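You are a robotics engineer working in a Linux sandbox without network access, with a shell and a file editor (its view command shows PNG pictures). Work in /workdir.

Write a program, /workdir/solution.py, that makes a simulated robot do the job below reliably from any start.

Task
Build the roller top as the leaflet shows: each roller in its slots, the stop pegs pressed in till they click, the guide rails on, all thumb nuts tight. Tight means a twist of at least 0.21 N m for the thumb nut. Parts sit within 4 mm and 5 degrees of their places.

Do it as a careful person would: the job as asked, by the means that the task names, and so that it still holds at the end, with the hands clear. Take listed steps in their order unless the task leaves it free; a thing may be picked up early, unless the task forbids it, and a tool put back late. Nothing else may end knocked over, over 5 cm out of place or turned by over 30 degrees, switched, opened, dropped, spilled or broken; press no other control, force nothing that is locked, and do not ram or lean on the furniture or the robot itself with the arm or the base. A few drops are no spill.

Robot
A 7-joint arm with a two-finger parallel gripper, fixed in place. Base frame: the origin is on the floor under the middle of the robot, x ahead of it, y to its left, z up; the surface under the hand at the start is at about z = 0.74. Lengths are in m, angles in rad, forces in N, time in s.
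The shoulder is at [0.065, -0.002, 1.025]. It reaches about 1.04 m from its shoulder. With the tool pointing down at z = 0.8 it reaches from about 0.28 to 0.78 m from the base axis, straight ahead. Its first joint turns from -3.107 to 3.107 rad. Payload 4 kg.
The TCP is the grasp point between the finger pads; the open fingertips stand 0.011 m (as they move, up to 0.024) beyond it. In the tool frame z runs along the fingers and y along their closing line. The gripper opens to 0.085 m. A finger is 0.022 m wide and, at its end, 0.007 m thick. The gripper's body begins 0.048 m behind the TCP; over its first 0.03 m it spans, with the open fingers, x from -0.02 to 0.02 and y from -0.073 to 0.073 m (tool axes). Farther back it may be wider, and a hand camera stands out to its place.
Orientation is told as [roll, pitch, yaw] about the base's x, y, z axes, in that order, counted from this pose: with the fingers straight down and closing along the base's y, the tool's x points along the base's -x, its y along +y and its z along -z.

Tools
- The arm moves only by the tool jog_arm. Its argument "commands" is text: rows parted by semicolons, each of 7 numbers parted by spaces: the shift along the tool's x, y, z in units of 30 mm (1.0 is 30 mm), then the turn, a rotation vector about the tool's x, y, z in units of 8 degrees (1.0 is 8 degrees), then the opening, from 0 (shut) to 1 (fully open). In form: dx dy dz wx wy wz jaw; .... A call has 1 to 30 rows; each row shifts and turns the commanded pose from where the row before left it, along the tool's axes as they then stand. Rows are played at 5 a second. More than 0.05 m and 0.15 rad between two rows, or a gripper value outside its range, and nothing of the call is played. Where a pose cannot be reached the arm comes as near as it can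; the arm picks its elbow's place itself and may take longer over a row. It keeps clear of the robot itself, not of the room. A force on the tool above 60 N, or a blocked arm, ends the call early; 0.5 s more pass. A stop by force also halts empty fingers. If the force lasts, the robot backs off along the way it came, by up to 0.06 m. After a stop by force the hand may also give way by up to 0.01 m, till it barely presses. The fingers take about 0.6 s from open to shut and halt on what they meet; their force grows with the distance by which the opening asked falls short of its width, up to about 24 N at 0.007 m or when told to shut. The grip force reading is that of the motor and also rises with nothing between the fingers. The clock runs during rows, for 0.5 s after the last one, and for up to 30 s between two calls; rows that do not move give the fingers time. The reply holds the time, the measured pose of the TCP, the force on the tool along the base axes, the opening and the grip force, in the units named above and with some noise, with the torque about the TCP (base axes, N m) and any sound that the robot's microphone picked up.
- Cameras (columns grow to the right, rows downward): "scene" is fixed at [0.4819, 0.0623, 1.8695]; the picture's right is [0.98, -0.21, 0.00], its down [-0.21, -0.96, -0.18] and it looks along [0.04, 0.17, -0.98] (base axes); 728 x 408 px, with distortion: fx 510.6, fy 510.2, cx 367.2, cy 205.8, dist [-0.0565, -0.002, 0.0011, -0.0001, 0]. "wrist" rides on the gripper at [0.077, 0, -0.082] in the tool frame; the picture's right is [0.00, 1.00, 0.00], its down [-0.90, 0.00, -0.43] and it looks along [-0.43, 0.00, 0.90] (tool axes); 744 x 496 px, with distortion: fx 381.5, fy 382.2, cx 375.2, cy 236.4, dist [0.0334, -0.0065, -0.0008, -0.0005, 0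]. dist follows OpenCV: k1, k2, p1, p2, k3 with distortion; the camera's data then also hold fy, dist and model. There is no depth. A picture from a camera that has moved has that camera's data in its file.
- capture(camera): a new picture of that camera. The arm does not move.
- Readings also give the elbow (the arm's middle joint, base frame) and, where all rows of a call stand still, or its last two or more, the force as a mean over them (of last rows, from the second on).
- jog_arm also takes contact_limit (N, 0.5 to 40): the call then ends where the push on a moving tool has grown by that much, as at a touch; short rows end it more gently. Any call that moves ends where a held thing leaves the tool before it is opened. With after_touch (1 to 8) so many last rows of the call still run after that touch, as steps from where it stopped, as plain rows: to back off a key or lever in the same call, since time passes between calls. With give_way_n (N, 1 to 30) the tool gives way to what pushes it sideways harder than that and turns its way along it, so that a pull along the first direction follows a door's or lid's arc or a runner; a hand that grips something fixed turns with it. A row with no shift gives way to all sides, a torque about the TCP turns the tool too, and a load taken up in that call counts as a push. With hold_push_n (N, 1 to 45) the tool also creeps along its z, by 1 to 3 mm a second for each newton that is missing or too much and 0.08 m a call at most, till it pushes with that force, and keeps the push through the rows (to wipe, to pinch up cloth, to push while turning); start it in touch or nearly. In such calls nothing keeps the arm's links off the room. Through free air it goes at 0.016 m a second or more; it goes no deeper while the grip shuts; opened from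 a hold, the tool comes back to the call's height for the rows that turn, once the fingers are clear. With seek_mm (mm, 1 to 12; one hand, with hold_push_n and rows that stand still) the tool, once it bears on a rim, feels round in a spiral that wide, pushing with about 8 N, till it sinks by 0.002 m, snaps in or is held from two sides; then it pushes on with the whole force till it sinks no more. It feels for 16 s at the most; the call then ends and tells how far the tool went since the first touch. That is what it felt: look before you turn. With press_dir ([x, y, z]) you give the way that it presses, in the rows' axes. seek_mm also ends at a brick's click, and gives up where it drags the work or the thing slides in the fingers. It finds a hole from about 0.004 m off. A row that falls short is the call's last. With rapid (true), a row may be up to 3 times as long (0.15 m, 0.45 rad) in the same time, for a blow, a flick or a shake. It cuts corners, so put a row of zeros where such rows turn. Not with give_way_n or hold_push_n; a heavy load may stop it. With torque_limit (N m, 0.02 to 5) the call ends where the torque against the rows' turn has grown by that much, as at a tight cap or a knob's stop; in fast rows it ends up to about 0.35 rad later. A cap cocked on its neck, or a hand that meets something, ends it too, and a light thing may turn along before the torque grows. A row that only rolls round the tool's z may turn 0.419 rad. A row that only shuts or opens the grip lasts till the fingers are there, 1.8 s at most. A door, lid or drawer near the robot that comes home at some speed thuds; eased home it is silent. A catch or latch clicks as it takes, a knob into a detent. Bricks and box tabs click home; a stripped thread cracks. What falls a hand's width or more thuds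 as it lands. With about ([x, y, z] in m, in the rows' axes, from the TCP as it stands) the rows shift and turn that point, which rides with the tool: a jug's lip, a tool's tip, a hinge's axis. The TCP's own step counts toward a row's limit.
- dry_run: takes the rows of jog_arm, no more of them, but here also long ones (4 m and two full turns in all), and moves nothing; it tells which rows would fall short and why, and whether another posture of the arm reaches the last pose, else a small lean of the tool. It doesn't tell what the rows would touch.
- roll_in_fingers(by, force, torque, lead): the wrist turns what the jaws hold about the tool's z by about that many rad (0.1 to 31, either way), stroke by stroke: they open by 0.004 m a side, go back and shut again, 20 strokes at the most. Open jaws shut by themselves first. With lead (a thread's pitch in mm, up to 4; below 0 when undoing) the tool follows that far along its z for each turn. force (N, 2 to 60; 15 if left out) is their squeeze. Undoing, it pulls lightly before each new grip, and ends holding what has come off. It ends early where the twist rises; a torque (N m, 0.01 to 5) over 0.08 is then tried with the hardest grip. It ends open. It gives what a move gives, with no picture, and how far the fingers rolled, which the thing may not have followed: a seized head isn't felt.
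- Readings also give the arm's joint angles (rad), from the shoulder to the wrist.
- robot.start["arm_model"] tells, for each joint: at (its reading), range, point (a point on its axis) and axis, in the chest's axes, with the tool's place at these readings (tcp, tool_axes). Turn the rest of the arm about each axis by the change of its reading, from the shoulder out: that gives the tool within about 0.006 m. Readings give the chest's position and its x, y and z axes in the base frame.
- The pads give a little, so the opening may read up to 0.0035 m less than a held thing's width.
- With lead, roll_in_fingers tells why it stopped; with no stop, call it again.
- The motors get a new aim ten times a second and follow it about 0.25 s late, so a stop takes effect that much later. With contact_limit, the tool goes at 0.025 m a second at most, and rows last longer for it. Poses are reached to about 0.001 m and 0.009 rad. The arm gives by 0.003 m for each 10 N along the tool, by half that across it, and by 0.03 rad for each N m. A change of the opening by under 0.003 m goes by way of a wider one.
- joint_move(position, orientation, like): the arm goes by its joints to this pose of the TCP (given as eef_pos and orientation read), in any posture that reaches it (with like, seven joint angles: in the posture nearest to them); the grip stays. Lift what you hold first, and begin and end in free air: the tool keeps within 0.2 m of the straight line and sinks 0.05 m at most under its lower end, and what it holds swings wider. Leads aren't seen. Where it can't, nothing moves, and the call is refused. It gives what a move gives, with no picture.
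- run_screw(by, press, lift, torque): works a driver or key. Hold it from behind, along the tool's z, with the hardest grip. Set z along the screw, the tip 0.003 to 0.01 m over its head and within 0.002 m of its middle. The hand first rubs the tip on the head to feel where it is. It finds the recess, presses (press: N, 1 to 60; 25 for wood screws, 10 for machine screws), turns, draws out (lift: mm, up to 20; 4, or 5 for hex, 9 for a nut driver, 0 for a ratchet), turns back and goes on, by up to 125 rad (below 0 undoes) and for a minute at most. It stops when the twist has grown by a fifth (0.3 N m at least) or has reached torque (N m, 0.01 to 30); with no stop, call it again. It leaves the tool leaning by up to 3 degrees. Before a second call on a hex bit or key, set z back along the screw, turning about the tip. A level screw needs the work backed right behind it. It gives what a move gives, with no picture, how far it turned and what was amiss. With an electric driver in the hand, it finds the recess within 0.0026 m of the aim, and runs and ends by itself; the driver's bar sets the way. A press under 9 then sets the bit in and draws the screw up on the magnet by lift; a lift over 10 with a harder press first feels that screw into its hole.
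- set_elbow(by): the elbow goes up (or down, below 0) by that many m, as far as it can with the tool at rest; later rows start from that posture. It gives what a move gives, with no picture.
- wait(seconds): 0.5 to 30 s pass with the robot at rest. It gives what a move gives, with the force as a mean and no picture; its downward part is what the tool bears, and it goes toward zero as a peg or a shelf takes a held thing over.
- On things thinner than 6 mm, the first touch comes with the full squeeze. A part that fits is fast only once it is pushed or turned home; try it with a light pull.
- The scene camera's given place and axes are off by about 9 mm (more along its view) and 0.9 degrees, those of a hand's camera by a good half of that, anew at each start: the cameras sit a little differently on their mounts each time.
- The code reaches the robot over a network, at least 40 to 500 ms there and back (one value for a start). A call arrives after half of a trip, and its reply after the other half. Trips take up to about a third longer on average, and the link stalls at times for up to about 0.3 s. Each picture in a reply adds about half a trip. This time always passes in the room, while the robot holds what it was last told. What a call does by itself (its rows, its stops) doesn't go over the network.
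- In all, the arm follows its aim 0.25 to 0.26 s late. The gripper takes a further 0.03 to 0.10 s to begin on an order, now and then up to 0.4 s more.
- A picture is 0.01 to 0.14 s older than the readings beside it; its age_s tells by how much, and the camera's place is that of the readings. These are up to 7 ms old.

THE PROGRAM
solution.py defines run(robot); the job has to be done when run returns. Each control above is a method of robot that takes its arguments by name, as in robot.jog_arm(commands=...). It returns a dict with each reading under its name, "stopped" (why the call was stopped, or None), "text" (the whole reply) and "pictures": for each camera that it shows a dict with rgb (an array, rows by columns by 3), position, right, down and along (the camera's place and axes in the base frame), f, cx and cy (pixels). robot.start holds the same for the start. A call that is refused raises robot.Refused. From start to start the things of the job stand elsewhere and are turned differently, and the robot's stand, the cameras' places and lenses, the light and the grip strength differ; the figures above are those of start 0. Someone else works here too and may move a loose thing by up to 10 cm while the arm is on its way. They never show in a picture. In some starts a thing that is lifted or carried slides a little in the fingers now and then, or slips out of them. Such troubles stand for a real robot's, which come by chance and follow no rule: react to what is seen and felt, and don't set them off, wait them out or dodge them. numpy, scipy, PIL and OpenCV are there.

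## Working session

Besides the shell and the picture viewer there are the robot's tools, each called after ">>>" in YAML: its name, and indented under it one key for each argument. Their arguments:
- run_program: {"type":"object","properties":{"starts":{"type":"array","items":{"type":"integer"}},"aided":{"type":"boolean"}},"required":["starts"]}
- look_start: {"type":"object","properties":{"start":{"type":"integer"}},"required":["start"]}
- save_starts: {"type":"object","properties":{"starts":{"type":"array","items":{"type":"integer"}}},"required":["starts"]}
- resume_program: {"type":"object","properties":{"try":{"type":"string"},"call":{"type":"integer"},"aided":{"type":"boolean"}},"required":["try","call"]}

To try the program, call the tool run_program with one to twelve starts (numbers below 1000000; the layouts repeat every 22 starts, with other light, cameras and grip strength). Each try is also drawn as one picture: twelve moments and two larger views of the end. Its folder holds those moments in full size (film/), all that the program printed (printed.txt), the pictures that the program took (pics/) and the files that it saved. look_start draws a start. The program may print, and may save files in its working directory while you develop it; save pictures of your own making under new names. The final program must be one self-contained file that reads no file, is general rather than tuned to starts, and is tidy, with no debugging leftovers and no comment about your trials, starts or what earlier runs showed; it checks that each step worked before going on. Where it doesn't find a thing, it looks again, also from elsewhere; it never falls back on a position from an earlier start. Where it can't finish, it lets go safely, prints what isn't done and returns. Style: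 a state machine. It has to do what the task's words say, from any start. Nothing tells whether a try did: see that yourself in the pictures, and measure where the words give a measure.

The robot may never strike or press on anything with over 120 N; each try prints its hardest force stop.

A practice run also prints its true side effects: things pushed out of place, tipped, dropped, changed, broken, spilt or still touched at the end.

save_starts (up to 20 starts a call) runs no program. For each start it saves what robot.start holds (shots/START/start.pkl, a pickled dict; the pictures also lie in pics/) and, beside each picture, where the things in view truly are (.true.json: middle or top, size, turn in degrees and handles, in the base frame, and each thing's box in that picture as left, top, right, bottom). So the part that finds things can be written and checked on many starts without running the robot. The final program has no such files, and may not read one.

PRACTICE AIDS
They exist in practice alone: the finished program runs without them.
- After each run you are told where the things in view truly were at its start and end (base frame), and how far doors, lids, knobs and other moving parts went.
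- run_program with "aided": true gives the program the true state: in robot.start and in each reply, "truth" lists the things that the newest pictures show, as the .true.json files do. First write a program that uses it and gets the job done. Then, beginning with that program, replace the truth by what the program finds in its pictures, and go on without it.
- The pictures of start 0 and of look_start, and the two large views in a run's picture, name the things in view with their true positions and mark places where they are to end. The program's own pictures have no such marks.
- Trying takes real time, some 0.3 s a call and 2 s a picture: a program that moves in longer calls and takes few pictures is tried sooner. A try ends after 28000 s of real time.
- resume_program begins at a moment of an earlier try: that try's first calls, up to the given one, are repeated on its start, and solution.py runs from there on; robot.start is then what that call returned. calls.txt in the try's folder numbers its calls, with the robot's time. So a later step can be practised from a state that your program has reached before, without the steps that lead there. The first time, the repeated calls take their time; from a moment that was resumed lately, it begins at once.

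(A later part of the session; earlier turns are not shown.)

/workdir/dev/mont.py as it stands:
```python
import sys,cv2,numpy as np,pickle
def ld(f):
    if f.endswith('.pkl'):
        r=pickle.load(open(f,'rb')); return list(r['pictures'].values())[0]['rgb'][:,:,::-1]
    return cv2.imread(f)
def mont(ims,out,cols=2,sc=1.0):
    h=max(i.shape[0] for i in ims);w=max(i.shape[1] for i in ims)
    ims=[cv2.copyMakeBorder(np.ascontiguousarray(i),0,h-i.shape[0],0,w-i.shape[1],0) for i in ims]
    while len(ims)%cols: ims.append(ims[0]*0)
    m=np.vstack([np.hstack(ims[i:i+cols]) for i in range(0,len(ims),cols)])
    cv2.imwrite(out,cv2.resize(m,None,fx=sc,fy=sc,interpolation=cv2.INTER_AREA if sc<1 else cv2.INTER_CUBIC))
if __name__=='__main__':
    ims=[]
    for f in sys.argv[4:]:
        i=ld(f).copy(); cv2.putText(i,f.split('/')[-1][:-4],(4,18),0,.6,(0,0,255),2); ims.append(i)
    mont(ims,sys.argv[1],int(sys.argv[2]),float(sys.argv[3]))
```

>>> run_program:
  starts: [0,1,2,7,22,45]
  aided: true

```text
start 0: the program ran to its end; ended at 457 s after 115 calls; force stops 0; side effects: none; picture: runs/014_start0/film.png
truly, at the start (base frame, m): roller frame middle [0.637, 0.32, 0.77], turned -38.0 degrees; plain roller middle [0.317, 0.574, 0.76], turned -45.0 degrees; plain roller middle [0.402, 0.489, 0.76], turned -45.0 degrees; plain roller middle [0.814, 0.149, 0.76], turned -29.0 degrees; brake roller middle [0.444, 0.446, 0.76], turned -45.0 degrees; plain roller middle [0.919, 0.091, 0.76], turned -29.0 degrees; plain roller middle [0.36, 0.531, 0.76], turned -45.0 degrees; brake roller middle [0.867, 0.12, 0.76], turned -29.0 degrees; guide rail middle [0.506, 0.128, 0.748], turned -43.0 degrees; guide rail middle [0.549, 0.169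, 0.748], turned -44.0 degrees; thumb nut middle [0.234, 0.454, 0.748], turned 50.0 degrees; thumb nut middle [0.266, 0.598, 0.748], turned 110.0 degrees; thumb nut middle [0.274, 0.401, 0.748], turned 167.0 degrees; thumb nut middle [0.172, 0.414, 0.748], turned 137.0 degrees; stop peg middle [0.452, 0.107, 0.765], turned 168.0 degrees; stop peg middle [0.78, -0.03, 0.765], turned 2.0 degrees
truly, at the end (base frame, m): roller frame middle [0.638, 0.32, 0.77], turned -38.0 degrees; plain roller middle [0.317, 0.574, 0.76], turned -45.0 degrees; plain roller middle [0.402, 0.489, 0.76], turned -45.0 degrees; plain roller middle [0.814, 0.149, 0.76], turned -29.0 degrees; brake roller middle [0.444, 0.446, 0.76], turned -45.0 degrees; plain roller middle [0.919, 0.091, 0.76], turned -29.0 degrees; plain roller middle [0.36, 0.531, 0.76], turned -45.0 degrees; brake roller middle [0.867, 0.12, 0.76], turned -29.0 degrees; guide rail middle [0.682, 0.377, 0.782], turned -38.0 degrees; guide rail middle [0.549, 0.169, 0.748], turned -44.0 degrees; thumb nut middle [0.234, 0.454, 0.748], turned 50.0 degrees; thumb nut middle [0.266, 0.598, 0.748], turned 110.0 degrees; thumb nut middle [0.274, 0.401, 0.748], turned 167.0 degrees; thumb nut middle [0.783, 0.298, 0.798], turned 16.0 degrees; stop peg middle [0.452, 0.107, 0.765], turned 168.0 degrees; stop peg middle [0.78, -0.03, 0.765], turned 2.0 degrees
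Not done: the thumb nut for the front left stud

start 1: the program ran to its end; ended at 738 s after 271 calls; force stops 0; side effects: none; picture: runs/014_start1/film.png
truly, at the start (base frame, m): roller frame middle [0.461, -0.448, 0.77], turned -132.0 degrees; plain roller middle [0.77, -0.146, 0.76], turned -133.0 degrees; plain roller middle [0.688, -0.234, 0.76], turned -133.0 degrees; plain roller middle [0.244, -0.595, 0.76], turned -124.0 degrees; brake roller middle [0.647, -0.278, 0.76], turned -133.0 degrees; plain roller middle [0.177, -0.694, 0.76], turned -124.0 degrees; plain roller middle [0.729, -0.19, 0.76], turned -133.0 degrees; brake roller middle [0.211, -0.645, 0.76], turned -124.0 degrees; guide rail middle [0.324, -0.296, 0.748], turned -135.0 degrees; guide rail middle [0.356, -0.345, 0.748], turned -134.0 degrees; thumb nut middle [0.499, -0.176, 0.748], turned 100.0 degrees; thumb nut middle [0.626, -0.07, 0.748], turned -105.0 degrees; thumb nut middle [0.504, -0.053, 0.748], turned -28.0 degrees; thumb nut middle [0.583, -0.17, 0.748], turned 73.0 degrees; stop peg middle [0.147, -0.434, 0.765], turned 43.0 degrees; peg block middle [0.145, -0.527, 0.751], turned -135.0 degrees
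truly, at the end (base frame, m): roller frame middle [0.459, -0.447, 0.77], turned -133.0 degrees; plain roller middle [0.77, -0.146, 0.76], turned -133.0 degrees; plain roller middle [0.688, -0.234, 0.76], turned -133.0 degrees; plain roller middle [0.244, -0.595, 0.76], turned -124.0 degrees; brake roller middle [0.647, -0.278, 0.76], turned -133.0 degrees; plain roller middle [0.177, -0.694, 0.76], turned -124.0 degrees; plain roller middle [0.729, -0.19, 0.76], turned -133.0 degrees; brake roller middle [0.211, -0.645, 0.76], turned -124.0 degrees; guide rail middle [0.511, -0.497, 0.782], turned -133.0 degrees; guide rail middle [0.356, -0.345, 0.748], turned -134.0 degrees; thumb nut middle [0.455, -0.432, 0.755], turned 39.0 degrees; thumb nut middle [0.626, -0.07, 0.748], turned -105.0 degrees; thumb nut middle [0.425, -0.59, 0.798], turned -102.0 degrees; thumb nut middle [0.583, -0.17, 0.748], turned 73.0 degrees; stop peg middle [0.147, -0.434, 0.765], turned 43.0 degrees; stop peg middle [0.307, -0.748, 0.765], turned -31.0 degrees
PLACE: the thumb nut did not go into the front left stud
PLACE: the thumb nut did not go into the front left stud
FIND_FRAME: the arm was stopped: stopped in row 24: the held thing left the tool; the commanded pose is now the measured one
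PLACE: the thumb nut did not go into the front left stud
Not done: the thumb nut for the front left stud

start 2: the program ran to its end; ended at 313 s after 126 calls; force stops 0; side effects: none; picture: runs/014_start2/film.png
truly, at the start (base frame, m): roller frame middle [0.567, 0.22, 0.77], turned -47.0 degrees; plain roller middle [0.264, 0.564, 0.76], turned -43.0 degrees; plain roller middle [0.353, 0.482, 0.76], turned -43.0 degrees; plain roller middle [0.749, 0.099, 0.76], turned -45.0 degrees; brake roller middle [0.397, 0.442, 0.76], turned -43.0 degrees; plain roller middle [0.834, 0.014, 0.76], turned -45.0 degrees; plain roller middle [0.309, 0.523, 0.76], turned -43.0 degrees; brake roller middle [0.792, 0.057, 0.76], turned -45.0 degrees; guide rail middle [0.387, 0.161, 0.748], turned -36.0 degrees; guide rail middle [0.478, 0.153, 0.748], turned -45.0 degrees; thumb nut middle [0.299, 0.349, 0.748], turned 100.0 degrees; thumb nut middle [0.183, 0.428, 0.748], turned 126.0 degrees; thumb nut middle [0.099, 0.372, 0.748], turned 47.0 degrees; thumb nut middle [0.253, 0.38, 0.748], turned 134.0 degrees; stop peg middle [0.757, -0.123, 0.765], turned 140.0 degrees; stop peg middle [0.759, -0.064, 0.765], turned 164.0 degrees
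truly, at the end (base frame, m): roller frame middle [0.566, 0.22, 0.77], turned -47.0 degrees; plain roller middle [0.264, 0.564, 0.76], turned -43.0 degrees; plain roller middle [0.353, 0.482, 0.76], turned -43.0 degrees; plain roller middle [0.749, 0.099, 0.76], turned -45.0 degrees; brake roller middle [0.397, 0.442, 0.76], turned -43.0 degrees; plain roller middle [0.834, 0.014, 0.76], turned -45.0 degrees; plain roller middle [0.309, 0.523, 0.76], turned -43.0 degrees; brake roller middle [0.792, 0.057, 0.76], turned -45.0 degrees; guide rail middle [0.387, 0.161, 0.748], turned -36.0 degrees; guide rail middle [0.618, 0.27, 0.782], turned -47.0 degrees; thumb nut middle [0.299, 0.349, 0.748], turned 100.0 degrees; thumb nut middle [0.183, 0.428, 0.748], turned 126.0 degrees; thumb nut middle [0.099, 0.372, 0.748], turned 47.0 degrees; thumb nut middle [0.707, 0.177, 0.798], turned 59.0 degrees; stop peg middle [0.757, -0.123, 0.765], turned 140.0 degrees; stop peg middle [0.759, -0.064, 0.765], turned 164.0 degrees
Not done: the thumb nut for the front left stud

start 7: the program ran to its end; ended at 374 s after 118 calls; force stops 0; side effects: none; picture: runs/014_start7/film.png
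truly, at the start (base frame, m): roller frame middle [0.481, 0.283, 0.77], turned -47.0 degrees; plain roller middle [0.194, 0.627, 0.76], turned -60.0 degrees; plain roller middle [0.254, 0.523, 0.76], turned -60.0 degrees; plain roller middle [0.67, 0.152, 0.76], turned -46.0 degrees; brake roller middle [0.284, 0.471, 0.76], turned -60.0 degrees; plain roller middle [0.754, 0.066, 0.76], turned -46.0 degrees; plain roller middle [0.224, 0.575, 0.76], turned -60.0 degrees; brake roller middle [0.712, 0.109, 0.76], turned -46.0 degrees; guide rail middle [0.332, 0.166, 0.748], turned 132.0 degrees; guide rail middle [0.37, 0.19, 0.748], turned -45.0 degrees; thumb nut middle [0.074, 0.486, 0.748], turned -78.0 degrees; thumb nut middle [0.193, 0.373, 0.748], turned 87.0 degrees; thumb nut middle [0.112, 0.431, 0.748], turned 47.0 degrees; thumb nut middle [0.197, 0.225, 0.748], turned -26.0 degrees; stop peg middle [0.698, -0.101, 0.765], turned -20.0 degrees; stop peg middle [0.62, 0.043, 0.765], turned 45.0 degrees
truly, at the end (base frame, m): roller frame middle [0.48, 0.283, 0.77], turned -47.0 degrees; plain roller middle [0.194, 0.627, 0.76], turned -60.0 degrees; plain roller middle [0.254, 0.523, 0.76], turned -60.0 degrees; plain roller middle [0.67, 0.152, 0.76], turned -46.0 degrees; brake roller middle [0.284, 0.471, 0.76], turned -60.0 degrees; plain roller middle [0.754, 0.066, 0.76], turned -46.0 degrees; plain roller middle [0.224, 0.575, 0.76], turned -60.0 degrees; brake roller middle [0.712, 0.109, 0.76], turned -46.0 degrees; guide rail middle [0.332, 0.166, 0.748], turned 132.0 degrees; guide rail middle [0.533, 0.333, 0.782], turned -47.0 degrees; thumb nut middle [0.621, 0.239, 0.798], turned -178.0 degrees; thumb nut middle [0.193, 0.373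, 0.748], turned 87.0 degrees; thumb nut middle [0.112, 0.431, 0.748], turned 47.0 degrees; thumb nut middle [0.197, 0.225, 0.748], turned -26.0 degrees; stop peg middle [0.698, -0.101, 0.765], turned -20.0 degrees; stop peg middle [0.62, 0.043, 0.765], turned 45.0 degrees
Not done: the thumb nut for the front left stud

start 22: the program ran to its end; ended at 121 s after 57 calls; force stops 0; side effects: none; picture: runs/014_start22/film.png
truly, at the start (base frame, m): roller frame middle [0.637, 0.32, 0.77], turned -38.0 degrees; plain roller middle [0.317, 0.574, 0.76], turned -45.0 degrees; plain roller middle [0.402, 0.489, 0.76], turned -45.0 degrees; plain roller middle [0.814, 0.149, 0.76], turned -29.0 degrees; brake roller middle [0.444, 0.446, 0.76], turned -45.0 degrees; plain roller middle [0.919, 0.091, 0.76], turned -29.0 degrees; plain roller middle [0.36, 0.531, 0.76], turned -45.0 degrees; brake roller middle [0.867, 0.12, 0.76], turned -29.0 degrees; guide rail middle [0.506, 0.128, 0.748], turned -43.0 degrees; guide rail middle [0.549, 0.169, 0.748], turned -44.0 degrees; thumb nut middle [0.234, 0.454, 0.748], turned 50.0 degrees; thumb nut middle [0.266, 0.598, 0.748], turned 110.0 degrees; thumb nut middle [0.274, 0.401, 0.748], turned 167.0 degrees; thumb nut middle [0.172, 0.414, 0.748], turned 137.0 degrees; stop peg middle [0.452, 0.107, 0.765], turned 168.0 degrees; stop peg middle [0.78, -0.03, 0.765], turned 2.0 degrees
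truly, at the end (base frame, m): roller frame middle [0.637, 0.32, 0.77], turned -38.0 degrees; plain roller middle [0.317, 0.574, 0.76], turned -45.0 degrees; plain roller middle [0.402, 0.489, 0.76], turned -45.0 degrees; plain roller middle [0.814, 0.149, 0.76], turned -29.0 degrees; brake roller middle [0.444, 0.446, 0.76], turned -45.0 degrees; plain roller middle [0.919, 0.091, 0.76], turned -29.0 degrees; plain roller middle [0.36, 0.531, 0.76], turned -45.0 degrees; brake roller middle [0.867, 0.12, 0.76], turned -29.0 degrees; guide rail middle [0.506, 0.128, 0.748], turned -43.0 degrees; guide rail middle [0.549, 0.169, 0.748], turned -44.0 degrees; thumb nut middle [0.234, 0.454, 0.748], turned 50.0 degrees; thumb nut middle [0.266, 0.598, 0.748], turned 110.0 degrees; thumb nut middle [0.274, 0.401, 0.748], turned 167.0 degrees; thumb nut middle [0.172, 0.414, 0.748], turned 137.0 degrees; stop peg middle [0.452, 0.107, 0.765], turned 168.0 degrees; stop peg middle [0.78, -0.03, 0.765], turned 2.0 degrees
CALIBRATE: the roller frame is not where it was
CALIBRATE: the roller frame is not where it was
CALIBRATE: the roller frame is not where it was
CALIBRATE: the roller frame is not where it was
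CALIBRATE: the roller frame is not where it was
Not done: the guide rail for the left wall, the thumb nut for the front left stud

start 45: the program ran to its end; ended at 352 s after 126 calls; force stops 0; side effects: none; picture: runs/014_start45/film.png
truly, at the start (base frame, m): roller frame middle [0.461, -0.448, 0.77], turned -132.0 degrees; plain roller middle [0.77, -0.147, 0.76], turned -133.0 degrees; plain roller middle [0.688, -0.234, 0.76], turned -133.0 degrees; plain roller middle [0.244, -0.595, 0.76], turned -124.0 degrees; brake roller middle [0.647, -0.278, 0.76], turned -133.0 degrees; plain roller middle [0.177, -0.694, 0.76], turned -124.0 degrees; plain roller middle [0.729, -0.191, 0.76], turned -133.0 degrees; brake roller middle [0.21, -0.645, 0.76], turned -124.0 degrees; guide rail middle [0.324, -0.296, 0.748], turned -135.0 degrees; guide rail middle [0.356, -0.345, 0.748], turned -134.0 degrees; thumb nut middle [0.499, -0.176, 0.748], turned 100.0 degrees; thumb nut middle [0.626, -0.07, 0.748], turned -105.0 degrees; thumb nut middle [0.504, -0.053, 0.748], turned -28.0 degrees; thumb nut middle [0.583, -0.17, 0.748], turned 73.0 degrees; stop peg middle [0.147, -0.434, 0.765], turned 43.0 degrees; stop peg middle [0.307, -0.748, 0.765], turned -31.0 degrees
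truly, at the end (base frame, m): roller frame middle [0.461, -0.448, 0.77], turned -133.0 degrees; plain roller middle [0.77, -0.147, 0.76], turned -133.0 degrees; plain roller middle [0.688, -0.234, 0.76], turned -133.0 degrees; plain roller middle [0.244, -0.595, 0.76], turned -124.0 degrees; brake roller middle [0.647, -0.278, 0.76], turned -133.0 degrees; plain roller middle [0.177, -0.694, 0.76], turned -124.0 degrees; plain roller middle [0.729, -0.191, 0.76], turned -133.0 degrees; brake roller middle [0.21, -0.645, 0.76], turned -124.0 degrees; guide rail middle [0.513, -0.497, 0.782], turned -132.0 degrees; guide rail middle [0.356, -0.345, 0.748], turned -134.0 degrees; thumb nut middle [0.428, -0.591, 0.798], turned 30.0 degrees; thumb nut middle [0.626, -0.07, 0.748], turned -105.0 degrees; thumb nut middle [0.504, -0.053, 0.748], turned -28.0 degrees; thumb nut middle [0.583, -0.17, 0.748], turned 73.0 degrees; stop peg middle [0.147, -0.434, 0.765], turned 43.0 degrees; stop peg middle [0.307, -0.748, 0.765], turned -31.0 degrees
Not done: the thumb nut for the front left stud
```

```bash
cd /workdir; for s in 0 1 2 7 45; do echo "#### $s"; grep -E "MODE|PROBE|sought|swung|YAW|TROUBLE|gap" runs/014_start$s/log.txt | cut -c1-260; done; echo; grep -vE "^ *[0-9.]+ +\. " runs/014_start22/log.txt | head -40
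```

```text
#### 0
   0.0 MODE 0
  78.1 sought 0.4777 stopped in row 2: it sank and bears again, or is held from two sides; the commanded pose is now the measured one (0.0008 -0.0003 -0.014)
  78.1 PROBE guide rail (-1.30 0 0) 14.22 0.4777 [-0.2882 0.3679 0.1961 2.03 -8.43 -4.08]
  91.1 sought 3.41 stopped in row 2: it sank and bears again, or is held from two sides; the commanded pose is now the measured one (-0.0013 0.0001 -0.0226)
  94.6 swung 3.36
  98.1 swung 3.26
 101.5 swung 3.26
 101.5 PROBE guide rail (0 2.00 0) 24.27 3.26 [0.2402 0.7806 1.12 -17.41 -38.16 -3.62]
 115.3 sought 3.75 stopped in row 2: it sank and bears again, or is held from two sides; the commanded pose is now the measured one (0 0.0008 -0.0235)
 118.8 swung 3.66
 122.3 swung 3.77
 125.8 swung 3.77
 125.8 PROBE guide rail (0 0 8) 25.65 3.77 [0.1306 0.8989 1.58 -18.90 -38.05 -1.89]
 136.0 gap True 2.64
 183.4 sought 3.49 stopped in row 2: it sank and bears again, or is held from two sides; the commanded pose is now the measured one (-0.0022 0.0011 -0.0051)
 183.4 PROBE thumb nut (2 0 0) 8.68 3.49 [-0.286 0.2021 3.48 1.76 -0.9543 0.6044]
 193.5 gap True 3.36
 317.2 YAW0 ((38.00 0.798))
 330.5 YAW 0.15 ((32.00 0.798))
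 343.4 YAW 0.2 ((24.00 0.798))
 355.9 YAW 0.25 ((22.00 0.798))
 374.8 YAW 0.3 ((18.00 0.798))
 387.3 YAW 0.3 ((18.00 0.798))
 448.2 YAW 0.4 ((16.00 0.798))
 451.2 YAW 0.6 ((16.00 0.798))
#### 1
   0.0 MODE 1
  70.3 PROBE guide rail (-1.30 0 0) 0.09524 0.09524 [0.7601 0.411 0.2958 -5.56 -0.4641 -0.8564]
  81.8 sought 14.26 stopped in row 2: it sank and bears again, or is held from two sides; the commanded pose is now the measured one (-0.0008 0.0012 -0.0135)
  85.2 swung 11.07
  89.9 sought 2.58 stopped in row 2: it sank and bears again, or is held from two sides; the commanded pose is now the measured one (-0.002 0.0001 -0.0104)
  89.9 PROBE guide rail (0 2.00 0) 27.30 2.58 [-1.03 -0.3476 0.3695 24.67 -34.90 -4.25]
 105.1 sought -1.10 stopped in row 2: it sank and bears again, or is held from two sides; the commanded pose is now the measured one (-0.0007 0.0009 -0.0142)
 105.1 PROBE guide rail (0 0 8) 15.86 -1.10 [-0.5866 0.7748 1.33 -32.74 32.28 -0.916]
 113.6 gap True 15.40
 119.5 sought -0.3653 stopped in row 2: it sank and bears again, or is held from two sides; the commanded pose is now the measured one (-0.0021 -0.0003 -0.0148)
 158.9 sought 5.90 stopped in row 2: it sank and bears again, or is held from two sides; the commanded pose is now the measured one (0.0027 0.0021 -0.005)
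 158.9 PROBE thumb nut (2 0 0) 10.61 5.90 [0.9847 0.4817 5.91 -3.94 9.02 -4.70]
 165.8 gap True 13.81
 176.8 sought 8.72 stopped in row 2: it sank and bears again, or is held from two sides; the commanded pose is now the measured one (-0.0013 -0.0024 -0.0049)
 176.8 TROUBLE the thumb nut did not go into the front left stud
 183.9 gap True 13.09
 194.9 sought 8.07 stopped in row 2: it sank and bears again, or is held from two sides; the commanded pose is now the measured one (-0.0016 -0.0003 -0.005)
 194.9 TROUBLE the thumb nut did not go into the front left stud
 426.2 TROUBLE the arm was stopped: stopped in row 24: the held thing left the tool; the commanded pose is now the measured one
 479.1 sought 9.33 stopped in row 2: it sank and bears again, or is held from two sides; the commanded pose is now the measured one (-0.0016 -0.0005 -0.0052)
 479.1 PROBE thumb nut (2 0 0) 14.63 9.33 [-2.85 -2.76 9.33 -7.51 -8.21 -5.38]
 486.2 gap True 14.44
 493.3 sought 8.04 stopped in row 2: it sank and bears again, or is held from two sides; the commanded pose is now the measured one (-0.0029 -0.0025 -0.0061)
 493.3 TROUBLE the thumb nut did not go into the front left stud
 589.1 gap True 6.16
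 691.6 YAW0 ((-65.00 0.798))
 698.5 YAW 0.15 False 0.2607 ((-80.00 0.798))
 702.9 YAW 0.2 False 0.07531 ((-85.00 0.798))
 707.4 YAW 0.25 False 0.06466 ((-88.00 0.798))
 711.5 YAW 0.3 False 0.08091 ((-91.00 0.798))
 715.7 YAW 0.3 False 0.09767 ((-90.00 0.798))
 722.9 YAW 0.4 False 0.587 ((-100.00 0.798))
 733.9 YAW 0.6 True 1.59 ((-102.00 0.798))
#### 2
   0.0 MODE 1
  71.0 sought -0.2942 stopped in row 2: it sank and bears again, or is held from two sides; the commanded pose is now the measured one (0.0007 -0.0011 -0.014)
  71.0 PROBE guide rail (-1.30 0 0) 13.45 -0.2942 [0.2968 0.3328 -0.5234 -1.87 -4.48 -1.20]
  85.3 sought -0.4283 stopped in row 2: it sank and bears again, or is held from two sides; the commanded pose is now the measured one (-0.0032 -0.0009 -0.027)
  85.3 PROBE guide rail (0 2.00 0) 26.93 -0.4283 [-0.9369 0.7618 -0.4424 4.58 -5.22 -3.47]
  98.5 swung -0.7841
  98.5 PROBE guide rail (0 0 8) 3.93 -0.7841 [-0.909 1.02 -0.5203 5.70 1.44 6.14]
 107.7 gap True 13.32
 126.1 sought -0.6746 None (-0.0018 0 -0.0003)
 166.2 sought 5.59 stopped in row 2: it sank and bears again, or is held from two sides; the commanded pose is now the measured one (-0.0005 0.0009 -0.0047)
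 166.2 PROBE thumb nut (2 0 0) 10.38 5.59 [0.4364 -0.4506 5.58 1.18 8.01 -0.3969]
 173.4 gap True 5.48
 271.1 YAW0 ((91.00 0.798))
 276.5 YAW 0.15 False 0.1685 ((81.00 0.798))
 280.9 YAW 0.2 False 0.2269 ((69.00 0.798))
 285.1 YAW 0.25 False 0.1432 ((70.00 0.798))
 289.4 YAW 0.3 False 0.176 ((70.00 0.798))
 293.4 YAW 0.3 False 0.135 ((71.00 0.798))
 298.6 YAW 0.4 False 0.2985 ((65.00 0.798))
 308.6 YAW 0.6 True 1.59 ((59.00 0.798))
#### 7
   0.0 MODE 0
  76.9 sought -1.14 stopped in row 2: it sank and bears again, or is held from two sides; the commanded pose is now the measured one (0.0014 -0.0001 -0.014)
  76.9 PROBE guide rail (-1.30 0 0) 26.31 -1.14 [0.2987 -0.0717 -0.5654 -8.36 -7.74 -7.94]
  93.5 sought -0.8888 stopped in row 2: it sank and bears again, or is held from two sides; the commanded pose is now the measured one (-0.002 -0.0019 -0.0274)
  93.5 PROBE guide rail (0 2.00 0) 26.97 -0.8888 [-0.4299 0.3324 -0.4306 -6.55 -6.22 -4.48]
 107.6 sought -0.6583 stopped in row 2: it sank and bears again, or is held from two sides; the commanded pose is now the measured one (-0.0002 -0.0012 -0.0099)
 107.6 PROBE guide rail (0 0 8) 13.45 -0.6583 [0.0065 -1.12 -0.3237 -3.35 -6.07 -1.88]
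 116.4 gap True 13.40
 122.3 sought -0.5532 stopped in row 2: it sank and bears again, or is held from two sides; the commanded pose is now the measured one (-0.0009 -0.0009 -0.014)
 164.6 sought 4.97 stopped in row 2: it sank and bears again, or is held from two sides; the commanded pose is now the measured one (-0.002 0.0022 -0.0053)
 164.6 PROBE thumb nut (2 0 0) 10.37 4.97 [0.3042 0.3266 4.97 -10.26 -9.78 -1.47]
 173.2 gap True 4.96
 266.8 YAW0 ((-141.00 0.798))
 279.5 YAW 0.15 ((-146.00 0.798))
 292.1 YAW 0.2 ((-162.00 0.798))
 303.7 YAW 0.25 ((-165.00 0.798))
 315.9 YAW 0.3 ((-167.00 0.798))
 328.1 YAW 0.3 ((-170.00 0.798))
 340.2 YAW 0.4 ((-172.00 0.798))
 369.3 YAW 0.6 ((-178.00 0.798))
#### 45
   0.0 MODE 1
  82.5 sought 0.8341 stopped in row 2: it sank and bears again, or is held from two sides; the commanded pose is now the measured one (-0.002 -0.001 -0.0141)
  82.5 PROBE guide rail (-1.30 0 0) 13.64 0.8341 [-1.74 -1.11 -0.262 16.21 -13.52 -4.19]
  96.5 sought 14.60 stopped in row 2: it sank and bears again, or is held from two sides; the commanded pose is now the measured one (-0.0035 0 -0.013)
 100.0 swung 14.60
 105.6 sought 0.3419 stopped in row 2: it sank and bears again, or is held from two sides; the commanded pose is now the measured one (0.0009 0.0019 -0.014)
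 105.6 PROBE guide rail (0 2.00 0) 28.01 0.3419 [-0.0881 -0.4732 0.4036 -5.63 -4.44 10.23]
 118.7 sought 7.95 stopped in row 2: it sank and bears again, or is held from two sides; the commanded pose is now the measured one (-0.0007 -0.0012 -0.0085)
 122.2 swung 2.23
 122.2 PROBE guide rail (0 0 8) 14.21 2.23 [-0.8191 -2.05 0.3509 32.85 -17.49 3.18]
 131.7 gap True 15.44
 137.3 sought 1.18 stopped in row 2: it sank and bears again, or is held from two sides; the commanded pose is now the measured one (-0.0016 -0.0008 -0.014)
 178.2 sought 5.02 stopped in row 2: it sank and bears again, or is held from two sides; the commanded pose is now the measured one (0.0011 0.002 -0.0051)
 178.2 PROBE thumb nut (2 0 0) 10.02 5.02 [0.1475 0.4488 5.02 0.4017 6.00 -2.95]
 188.3 gap True 4.88
 295.7 YAW0 ((61.00 0.798))
 301.8 YAW 0.15 False 0.1382 ((53.00 0.798))
 307.0 YAW 0.2 False 0.1284 ((46.00 0.798))
 312.5 YAW 0.25 False 0.05314 ((45.00 0.798))
 317.7 YAW 0.3 False 0.126 ((42.00 0.798))
 322.8 YAW 0.3 False 0.1399 ((43.00 0.798))
 335.1 YAW 0.4 True 1.59 ((32.00 0.798))
 347.1 YAW 0.6 True 1.60 ((30.00 0.798))

   0.0 MODE 0
   0.0 == FIND_FRAME None
   6.2 picture 1
   6.2 frame? ((0.6312 279) (0.8489 354))
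   6.2 == CALIBRATE None
  11.1 picture 2
  11.1 cal 0.8309 113
  15.1 picture 3
  15.1 cal 0.8418 149
  19.9 picture 4
  19.9 cal 0.8272 158
  23.2 picture 5
  23.2 cal 0.4503 86
  23.2 TROUBLE the roller frame is not where it was
  23.2 == RECOVER None
  25.0 == FIND_FRAME None
  25.0 elbow (0.3931 -0.038 1.28) (-0.084 0.93 -0.791 1.37 0.18 0.855 1.18)
  25.0    -> (0.3636 0.0341 1.31) (0.126 0.815 -0.346 1.38 -0.304 0.876 1.52)
  31.1 picture 6
  31.1 frame? ((0.6239 277) (0.8604 382))
  31.1 == CALIBRATE None
  36.3 picture 7
  36.3 cal 0.854 117
  40.3 picture 8
  40.3 cal 0.8287 150
  45.0 picture 9
  45.0 cal 0.8466 160
  48.1 picture 10
  48.1 cal 0.4579 87
  48.1 TROUBLE the roller frame is not where it was
  48.1 == RECOVER None
  49.9 == FIND_FRAME None
  54.1 picture 11
  54.1 frame? ((0.6343 281) (0.8713 386))
  54.1 == CALIBRATE None
  59.0 picture 12
  59.0 cal 0.8333 120
  63.0 picture 13
  63.0 cal 0.8538 146
  67.8 picture 14
```

```bash
cd /workdir && cat dev/tv.py; grep -vE "^ *[0-9.]+ +\. " runs/014_start1/log.txt | sed -n '/ 1[34][0-9]\.[0-9] /,$p' | cut -c1-200 | head -150
```

```text
import sys,pickle,time,glob; sys.path.insert(0,'/workdir/dev')
for _f in ('p1_head','p2_find','p3_arm','p4_plan','p5_job'): exec(open(f'/workdir/dev/{_f}.py').read())
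from mont import mont
np.set_printoptions(precision=2,suppress=True,linewidth=200)
def log(*a): pass
K={k.name:k for k in BUILD_ORDER}
def rd(run): return glob.glob(f'/workdir/runs/{run}*')[0] if '_start' not in run else f'/workdir/runs/{run}'
def lv(run,n):
    d=pickle.load(open(f'{rd(run)}/v{n:03d}.pkl','rb')); p=dict(d['picture'],rgb=cv2.imdecode(d['png'],1)[:,:,::-1])
    return View(p,d['tint'],d['tool'],d['mount'],d['opening']),d
COL={'red':(0,0,255),'blue':(255,0,0),'yellow':(0,220,255),'grey':(255,255,255),'dark':(255,0,255),'wood':(0,90,150),'table':(60,110,60)}
def classes(v):
    im=sum(v.colour(k)[...,None]*np.array(c) for k,c in COL.items())*v.open[...,None]
    return np.uint8(np.clip(im,0,255))
def draw(v,kind,place,solids=(),zoom=3,half=None,base=None):
    im=np.ascontiguousarray(v.picture['rgb'][:,:,::-1] if base is None else base)
    im=cv2.resize(im,None,fx=zoom,fy=zoom,interpolation=cv2.INTER_CUBIC)
    p=profiles(v,kind,place,solids,2.5)
    if p is not None:
        o,ok=p.peaks()
        for q,a,b in zip(v.project(p.points),o,ok):
            cv2.circle(im,tuple(np.int32((q+.5)*zoom)),2,(0,255,0) if b and abs(a)<1.1 else (0,255,255) if b else (0,0,255),-1)
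    if half:
        c=np.int32(v.project(place[:3,3])*zoom); h=half*zoom; im=cv2.copyMakeBorder(im,h,h,h,h,0)[c[1]:c[1]+2*h,c[0]:c[0]+2*h]
    return im
def bgr(v): return np.ascontiguousarray(v.picture['rgb'][:,:,::-1])
def tplace(d,kind,near):
    t=min([t for t in d['truth'] if t['name']==kind.name],key=lambda t:np.linalg.norm(t['centre']-near[:3,3]))
    return pose(t['centre'],turn(Z*np.radians(t['yaw']+90*(kind in ROLLERS))))
if __name__=='__main__':
    ims=[]
    for a in sys.argv[3:]:
        run,ns=a.split(':')
        for n in ns.split(','):
            v,d=lv(run,int(n.rstrip('c'))); im=classes(v) if n.endswith('c') else bgr(v); cv2.putText(im,n,(4,24),0,.8,(0,0,255),2); ims.append(im)
    mont(ims,'/workdir/dev/v/a.png',int(sys.argv[1]),float(sys.argv[2]))
 134.9 picture 17
 134.9 part 0.7119 42 [-0.3417 -1.14 -0.0323 -0 0 0] (true-est [-0.1 0.5 -0.3] 100.00 0)
 136.9 picture 18
 136.9 part 0.6557 40 [0.0889 0.2013 0.0763 -0 0 0] (true-est [-0.2 0.3 -0.3] 100.00 0)
 142.0 == ALIGN (thumb nut the front left stud)
 146.9 picture 19
 146.9 held True 0.6216 23 [-0.3398 0.3261 0.2393 0.0091 2.00 0.0002] (true-est [0.1 0.2 -0.1] 57.00 0)
 146.9 held False 0.8 28 [2.16 0.4385 -3.23 0.1977 154.06 0.3316] (true-est [1.80 2.00 -3.60] 57.00 0)
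 146.9 frame 0.5797 160 [-0.6719 0.1934 -0 -0 -0 0.5102]
 146.9 == PLACE (thumb nut the front left stud)
 158.9 sought 5.90 stopped in row 2: it sank and bears again, or is held from two sides; the commanded pose is now the measured one (0.0027 0.0021 -0.005)
 158.9 PROBE thumb nut (2 0 0) 10.61 5.90 [0.9847 0.4817 5.91 -3.94 9.02 -4.70]
 162.3 picture 20
 162.3 held False 0.5714 20 [0.2866 -0.0209 0.2188 -0.1237 2.86 0.0012] (true-est [0.3 -0.7 0.7] 61.00 1)
 162.3 held True 0.8529 29 [2.29 0.1827 -2.61 1.11 138.87 0.0587] (true-est [1.80 0.6 -2.10] 61.00 1)
 162.3 frame 0.5418 149 [-0.2051 0.1028 -0 -0 -0 -0.698]
 165.8 gap True 13.81
 176.8 sought 8.72 stopped in row 2: it sank and bears again, or is held from two sides; the commanded pose is now the measured one (-0.0013 -0.0024 -0.0049)
 176.8 TROUBLE the thumb nut did not go into the front left stud
 176.8 == RECOVER (thumb nut the front left stud)
 178.1 == ALIGN (thumb nut the front left stud)
 180.2 picture 21
 180.2 held True 0.7647 26 [-0.4863 0.0656 0.1048 -0.0671 9.65 0.0299] (true-est [1.90 0.7 -2.30] 62.00 6)
 180.2 held False 0.8824 30 [0.9529 0.0077 -1.60 -0.1307 52.91 -0.1506] (true-est [3.00 1.90 -3.80] 62.00 6)
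 180.2 frame 0.5233 146 [-0.2301 0.0231 -0 -0 -0 2.00]
 180.2 == PLACE (thumb nut the front left stud)
 183.9 gap True 13.09
 194.9 sought 8.07 stopped in row 2: it sank and bears again, or is held from two sides; the commanded pose is now the measured one (-0.0016 -0.0003 -0.005)
 194.9 TROUBLE the thumb nut did not go into the front left stud
 194.9 == RECOVER (thumb nut the front left stud)
 196.3 == ALIGN (thumb nut the front left stud)
 198.4 picture 22
 198.4 held False 0.5882 20 [0.5375 0.057 0.442 -0.1493 6.36 0.0562] (true-est [2.10 1.40 -1.40] 62.00 1)
 198.4 held True 0.8235 28 [3.04 -0.0382 -3.06 -1.81 128.76 1.67] (true-est [4.00 3.70 -4.50] 62.00 1)
 198.4 frame 0.4301 117 [-1.03 0.2352 -0 -0 -0 -7.27]
 198.4 frame 0.4333 117 [-0.9513 0.1669 -0 -0 -0 -8.33]
 198.4 == FIND_FRAME (thumb nut the front left stud)
 204.2 picture 23
 204.2 frame? ((0.4665 216) (0.806 378))
 204.2 == ALIGN (thumb nut the front left stud)
 209.9 picture 24
 209.9 held True 0.8235 28 [-0.0254 0.0054 -0.0235 -0.1939 0.3179 0.1251] (true-est [4.20 4.00 -3.70] 63.00 8)
 209.9 held False 0.7576 25 [0.2396 -0.0491 -0.3462 -1.14 3.81 0.7386] (true-est [4.40 4.30 -3.90] 63.00 8)
 209.9 frame 0.4806 136 [-1.56 -0.1847 0 0 -0 -1.34]
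 209.9 frame 0.4893 137 [-1.62 -0.1232 -0 -0 -0 -2.30]
 209.9 == FIND_FRAME (thumb nut the front left stud)
 215.9 picture 25
 215.9 frame? ((0.4503 213) (0.8029 383))
 215.9 == ALIGN (thumb nut the front left stud)
 221.6 picture 26
 221.6 held True 0.8235 28 [0.0132 0.053 -0.0329 -0.2664 -0.0024 0.172] (true-est [3.90 3.70 -3.80] 63.00 8)
 221.6 held False 0.8235 28 [0.133 0.0661 -0.19 -1.20 1.45 0.7709] (true-est [4.00 3.80 -3.90] 63.00 8)
 221.6 frame 0.4653 134 [-1.06 -0.4457 -0 0 -0 -0.7674]
 221.6 frame 0.4653 134 [-1.07 -0.4583 -0 0 -0 -0.8648]
 221.6 == FIND_FRAME (thumb nut the front left stud)
 227.6 picture 27
 227.6 frame? ((0.4632 214) (0.8141 381))
 227.6 == ALIGN (thumb nut the front left stud)
 233.4 picture 28
 233.4 held True 0.6471 22 [-0.4451 0.113 0.2537 -0.283 11.89 0.1776] (true-est [3.40 3.10 -3.80] 63.00 4)
 233.4 held False 0.7879 26 [1.16 0.293 -1.72 -1.13 51.24 0.6607] (true-est [4.90 4.50 -5.20] 63.00 4)
 233.4 frame 0.4755 136 [-1.54 -0.5655 -0 0 -0 -0.1527]
 233.4 frame 0.3929 110 [-2.20 0.0368 -0 -0 -0 -5.58]
 233.4 == FIND_FRAME (thumb nut the front left stud)
 239.4 picture 29
 239.4 frame? ((0.4712 221) (0.7987 377))
 239.4 == ALIGN (thumb nut the front left stud)
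 245.4 picture 30
 245.4 held True 0.6471 22 [-0.4532 0.0295 0.2299 -0.2483 5.14 0.1639] (true-est [3.20 2.30 -2.70] 63.00 2)
 245.4 held False 0.6875 22 [3.22 0.092 -4.56 -1.63 90.99 1.50] (true-est [6.50 5.90 -6.20] 63.00 2)
 245.4 frame 0.439 126 [-1.35 0.1801 0 0 -0 0.4579]
 245.4 frame 0.4143 116 [-1.67 0.6616 -0 -0 -0 -5.36]
 245.4 == FIND_FRAME (thumb nut the front left stud)
 251.4 picture 31
 251.4 frame? ((0.4557 216) (0.8025 382))
 251.4 == ALIGN (thumb nut the front left stud)
 257.6 picture 32
 257.6 held True 0.5882 20 [-0.1365 -0.0371 0.1624 -0.298 2.82 0.2026] (true-est [3.30 2.00 -3.00] 63.00 3)
 257.6 held False 0.7742 24 [3.32 -0.0923 -4.37 -2.08 83.56 1.66] (true-est [6.30 5.50 -6.30] 63.00 3)
 257.6 frame 0.4702 134 [-1.13 -0.341 -0 0 -0 -0.044]
 257.6 frame 0.3893 109 [-1.69 0.2116 -0 -0 -0 -5.20]
 257.6 == FIND_FRAME (thumb nut the front left stud)
 263.7 picture 33
 263.7 frame? ((0.4685 223) (0.81 388))
 263.7 == ALIGN (thumb nut the front left stud)
 270.3 picture 34
 270.3 held True 0.5882 20 [-0.118 -0.0153 0.1264 -0.2848 1.80 0.196] (true-est [3.30 2.50 -2.50] 63.00 3)
 270.3 held False 0.8125 26 [3.40 0.0873 -4.48 -2.05 78.87 1.29] (true-est [6.60 5.90 -5.90] 63.00 3)
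 270.3 frame 0.474 137 [-1.91 -0.6201 -0 -0 -0 -0.7893]
 270.3 frame 0.3958 112 [-2.66 0.1294 -0 -0 -0 -5.36]
 270.3 == FIND_FRAME (thumb nut the front left stud)
 276.4 picture 35
 276.4 frame? ((0.4572 219) (0.8029 387))
 276.4 == ALIGN (thumb nut the front left stud)
 282.8 picture 36
 282.8 held True 0.5882 20 [-0.0554 0.028 0.0652 -0.2463 0.2884 0.1714] (true-est [2.70 2.00 -2.10] 63.00 3)
 282.8 held False 0.75 24 [3.41 0.0797 -4.46 -1.91 76.22 1.17] (true-est [5.90 5.40 -5.40] 63.00 3)
 282.8 frame 0.4602 133 [-1.22 -0.1529 0 0 -0 -1.24]
 282.8 frame 0.4533 131 [-1.23 -0.1645 0 0 -0 -1.33]
 282.8 == FIND_FRAME (thumb nut the front left stud)
 288.9 picture 37
 288.9 frame? ((0.4473 212) (0.8101 384))
 288.9 == ALIGN (thumb nut the front left stud)
 295.3 picture 38
 295.3 held True 0.7059 24 [-1.65 -0.1063 -0.1369 -0.1396 -1.72 0.1009] (true-est [1.30 1.00 -1.40] 63.00 0)
 295.3 held False 0.7667 23 [4.92 0.2311 -8.51 -0.652 122.93 0.2537] (true-est [7.50 7.30 -7.40] 63.00 0)
 295.3 frame 0.4615 132 [-1.08 -0.4408 0 0 -0 -0.1164]
 295.3 frame 0.3978 111 [-1.48 0.1033 -0 -0 -0 -5.01]
 295.3 == FIND_FRAME (thumb nut the front left stud)
 301.4 picture 39
 301.4 frame? ((0.4611 219) (0.7963 387))
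 301.4 == ALIGN (thumb nut the front left stud)
 307.7 picture 40
 307.7 held True 0.7059 24 [-0.0459 -0.0385 0.0581 -0.1715 -1.17 0.1213] (true-est [1.60 0.5 -0.7] 63.00 0)
 307.7 held False 0.7333 22 [6.45 0.3329 -8.21 -1.05 124.20 0.5226] (true-est [7.60 6.70 -6.70] 63.00 0)
 307.7 frame 0.4752 134 [-1.30 -0.203 0 0 -0 -1.09]
 307.7 frame 0.3755 104 [-1.90 0.413 -0 -0 -0 -6.30]
 307.7 == FIND_FRAME (thumb nut the front left stud)
 313.8 picture 41
 313.8 frame? ((0.4633 221) (0.778 382))
 313.8 == ALIGN (thumb nut the front left stud)
 320.2 picture 42
 320.2 held True 0.6765 23 [-0.0213 -0.0563 0.072 -0.3071 -0.3709 0.2136] (true-est [1.10 0.6 -1.30] 63.00 0)
 320.2 held False 0.7333 22 [6.38 0.3491 -8.12 -0.9705 124.89 0.451] (true-est [7.10 6.60 -7.20] 63.00 0)
 320.2 frame 0.465 133 [-1.01 -0.2797 -0 0 -0 -0.4737]
 320.2 frame 0.3908 111 [-1.67 0.3635 -0 0 -0 -4.40]
 320.2 == FIND_FRAME (thumb nut the front left stud)
 326.3 picture 43
 326.3 frame? ((0.44 209) (0.807 393))
 326.3 == ALIGN (thumb nut the front left stud)
 332.5 picture 44
 332.5 held True 0.7059 24 [-0.0574 -0.0226 0.0777 -0.1821 -0.6505 0.1273] (true-est [1.00 0.7 -1.50] 63.00 1)
 332.5 held False 0.7667 23 [6.35 0.3809 -8.12 -0.9164 124.08 0.3993] (true-est [7.00 6.70 -7.50] 63.00 1)
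 332.5 frame 0.479 137 [-1.62 -0.2131 0 0 -0 -0.1171]
 332.5 frame 0.3857 108 [-2.16 0.3337 -0 -0 -0 -5.78]
 332.5 == FIND_FRAME (thumb nut the front left stud)
 338.7 picture 45
 338.7 frame? ((0.4601 219) (0.7889 385))
 338.7 == ALIGN (thumb nut the front left stud)
 345.0 picture 46
 345.0 held True 0.6765 23 [0.0252 0.008 0.038 -0.1454 -1.13 0.1028] (true-est [0.9 1.40 -1.30] 63.00 1)
 345.0 held False 0.7333 22 [6.79 0.5532 -8.59 -1.12 126.56 0.5733] (true-est [7.40 7.70 -7.60] 63.00 1)
 345.0 frame 0.4644 137 [-1.11 -0.673 -0 -0 -0 -0.2839]
 345.0 frame 0.4301 123 [-1.79 -0.1538 -0 -0 -0 -4.94]
 345.0 == FIND_FRAME (thumb nut the front left stud)
 351.1 picture 47
 351.1 frame? ((0.4611 219) (0.8205 393))
 351.1 == ALIGN (thumb nut the front left stud)
 357.4 picture 48
 357.4 held True 0.6765 23 [-0.0318 0.0156 0.0429 -0.1072 -0.7847 0.0756] (true-est [1.80 0.8 -1.20] 63.00 0)
```

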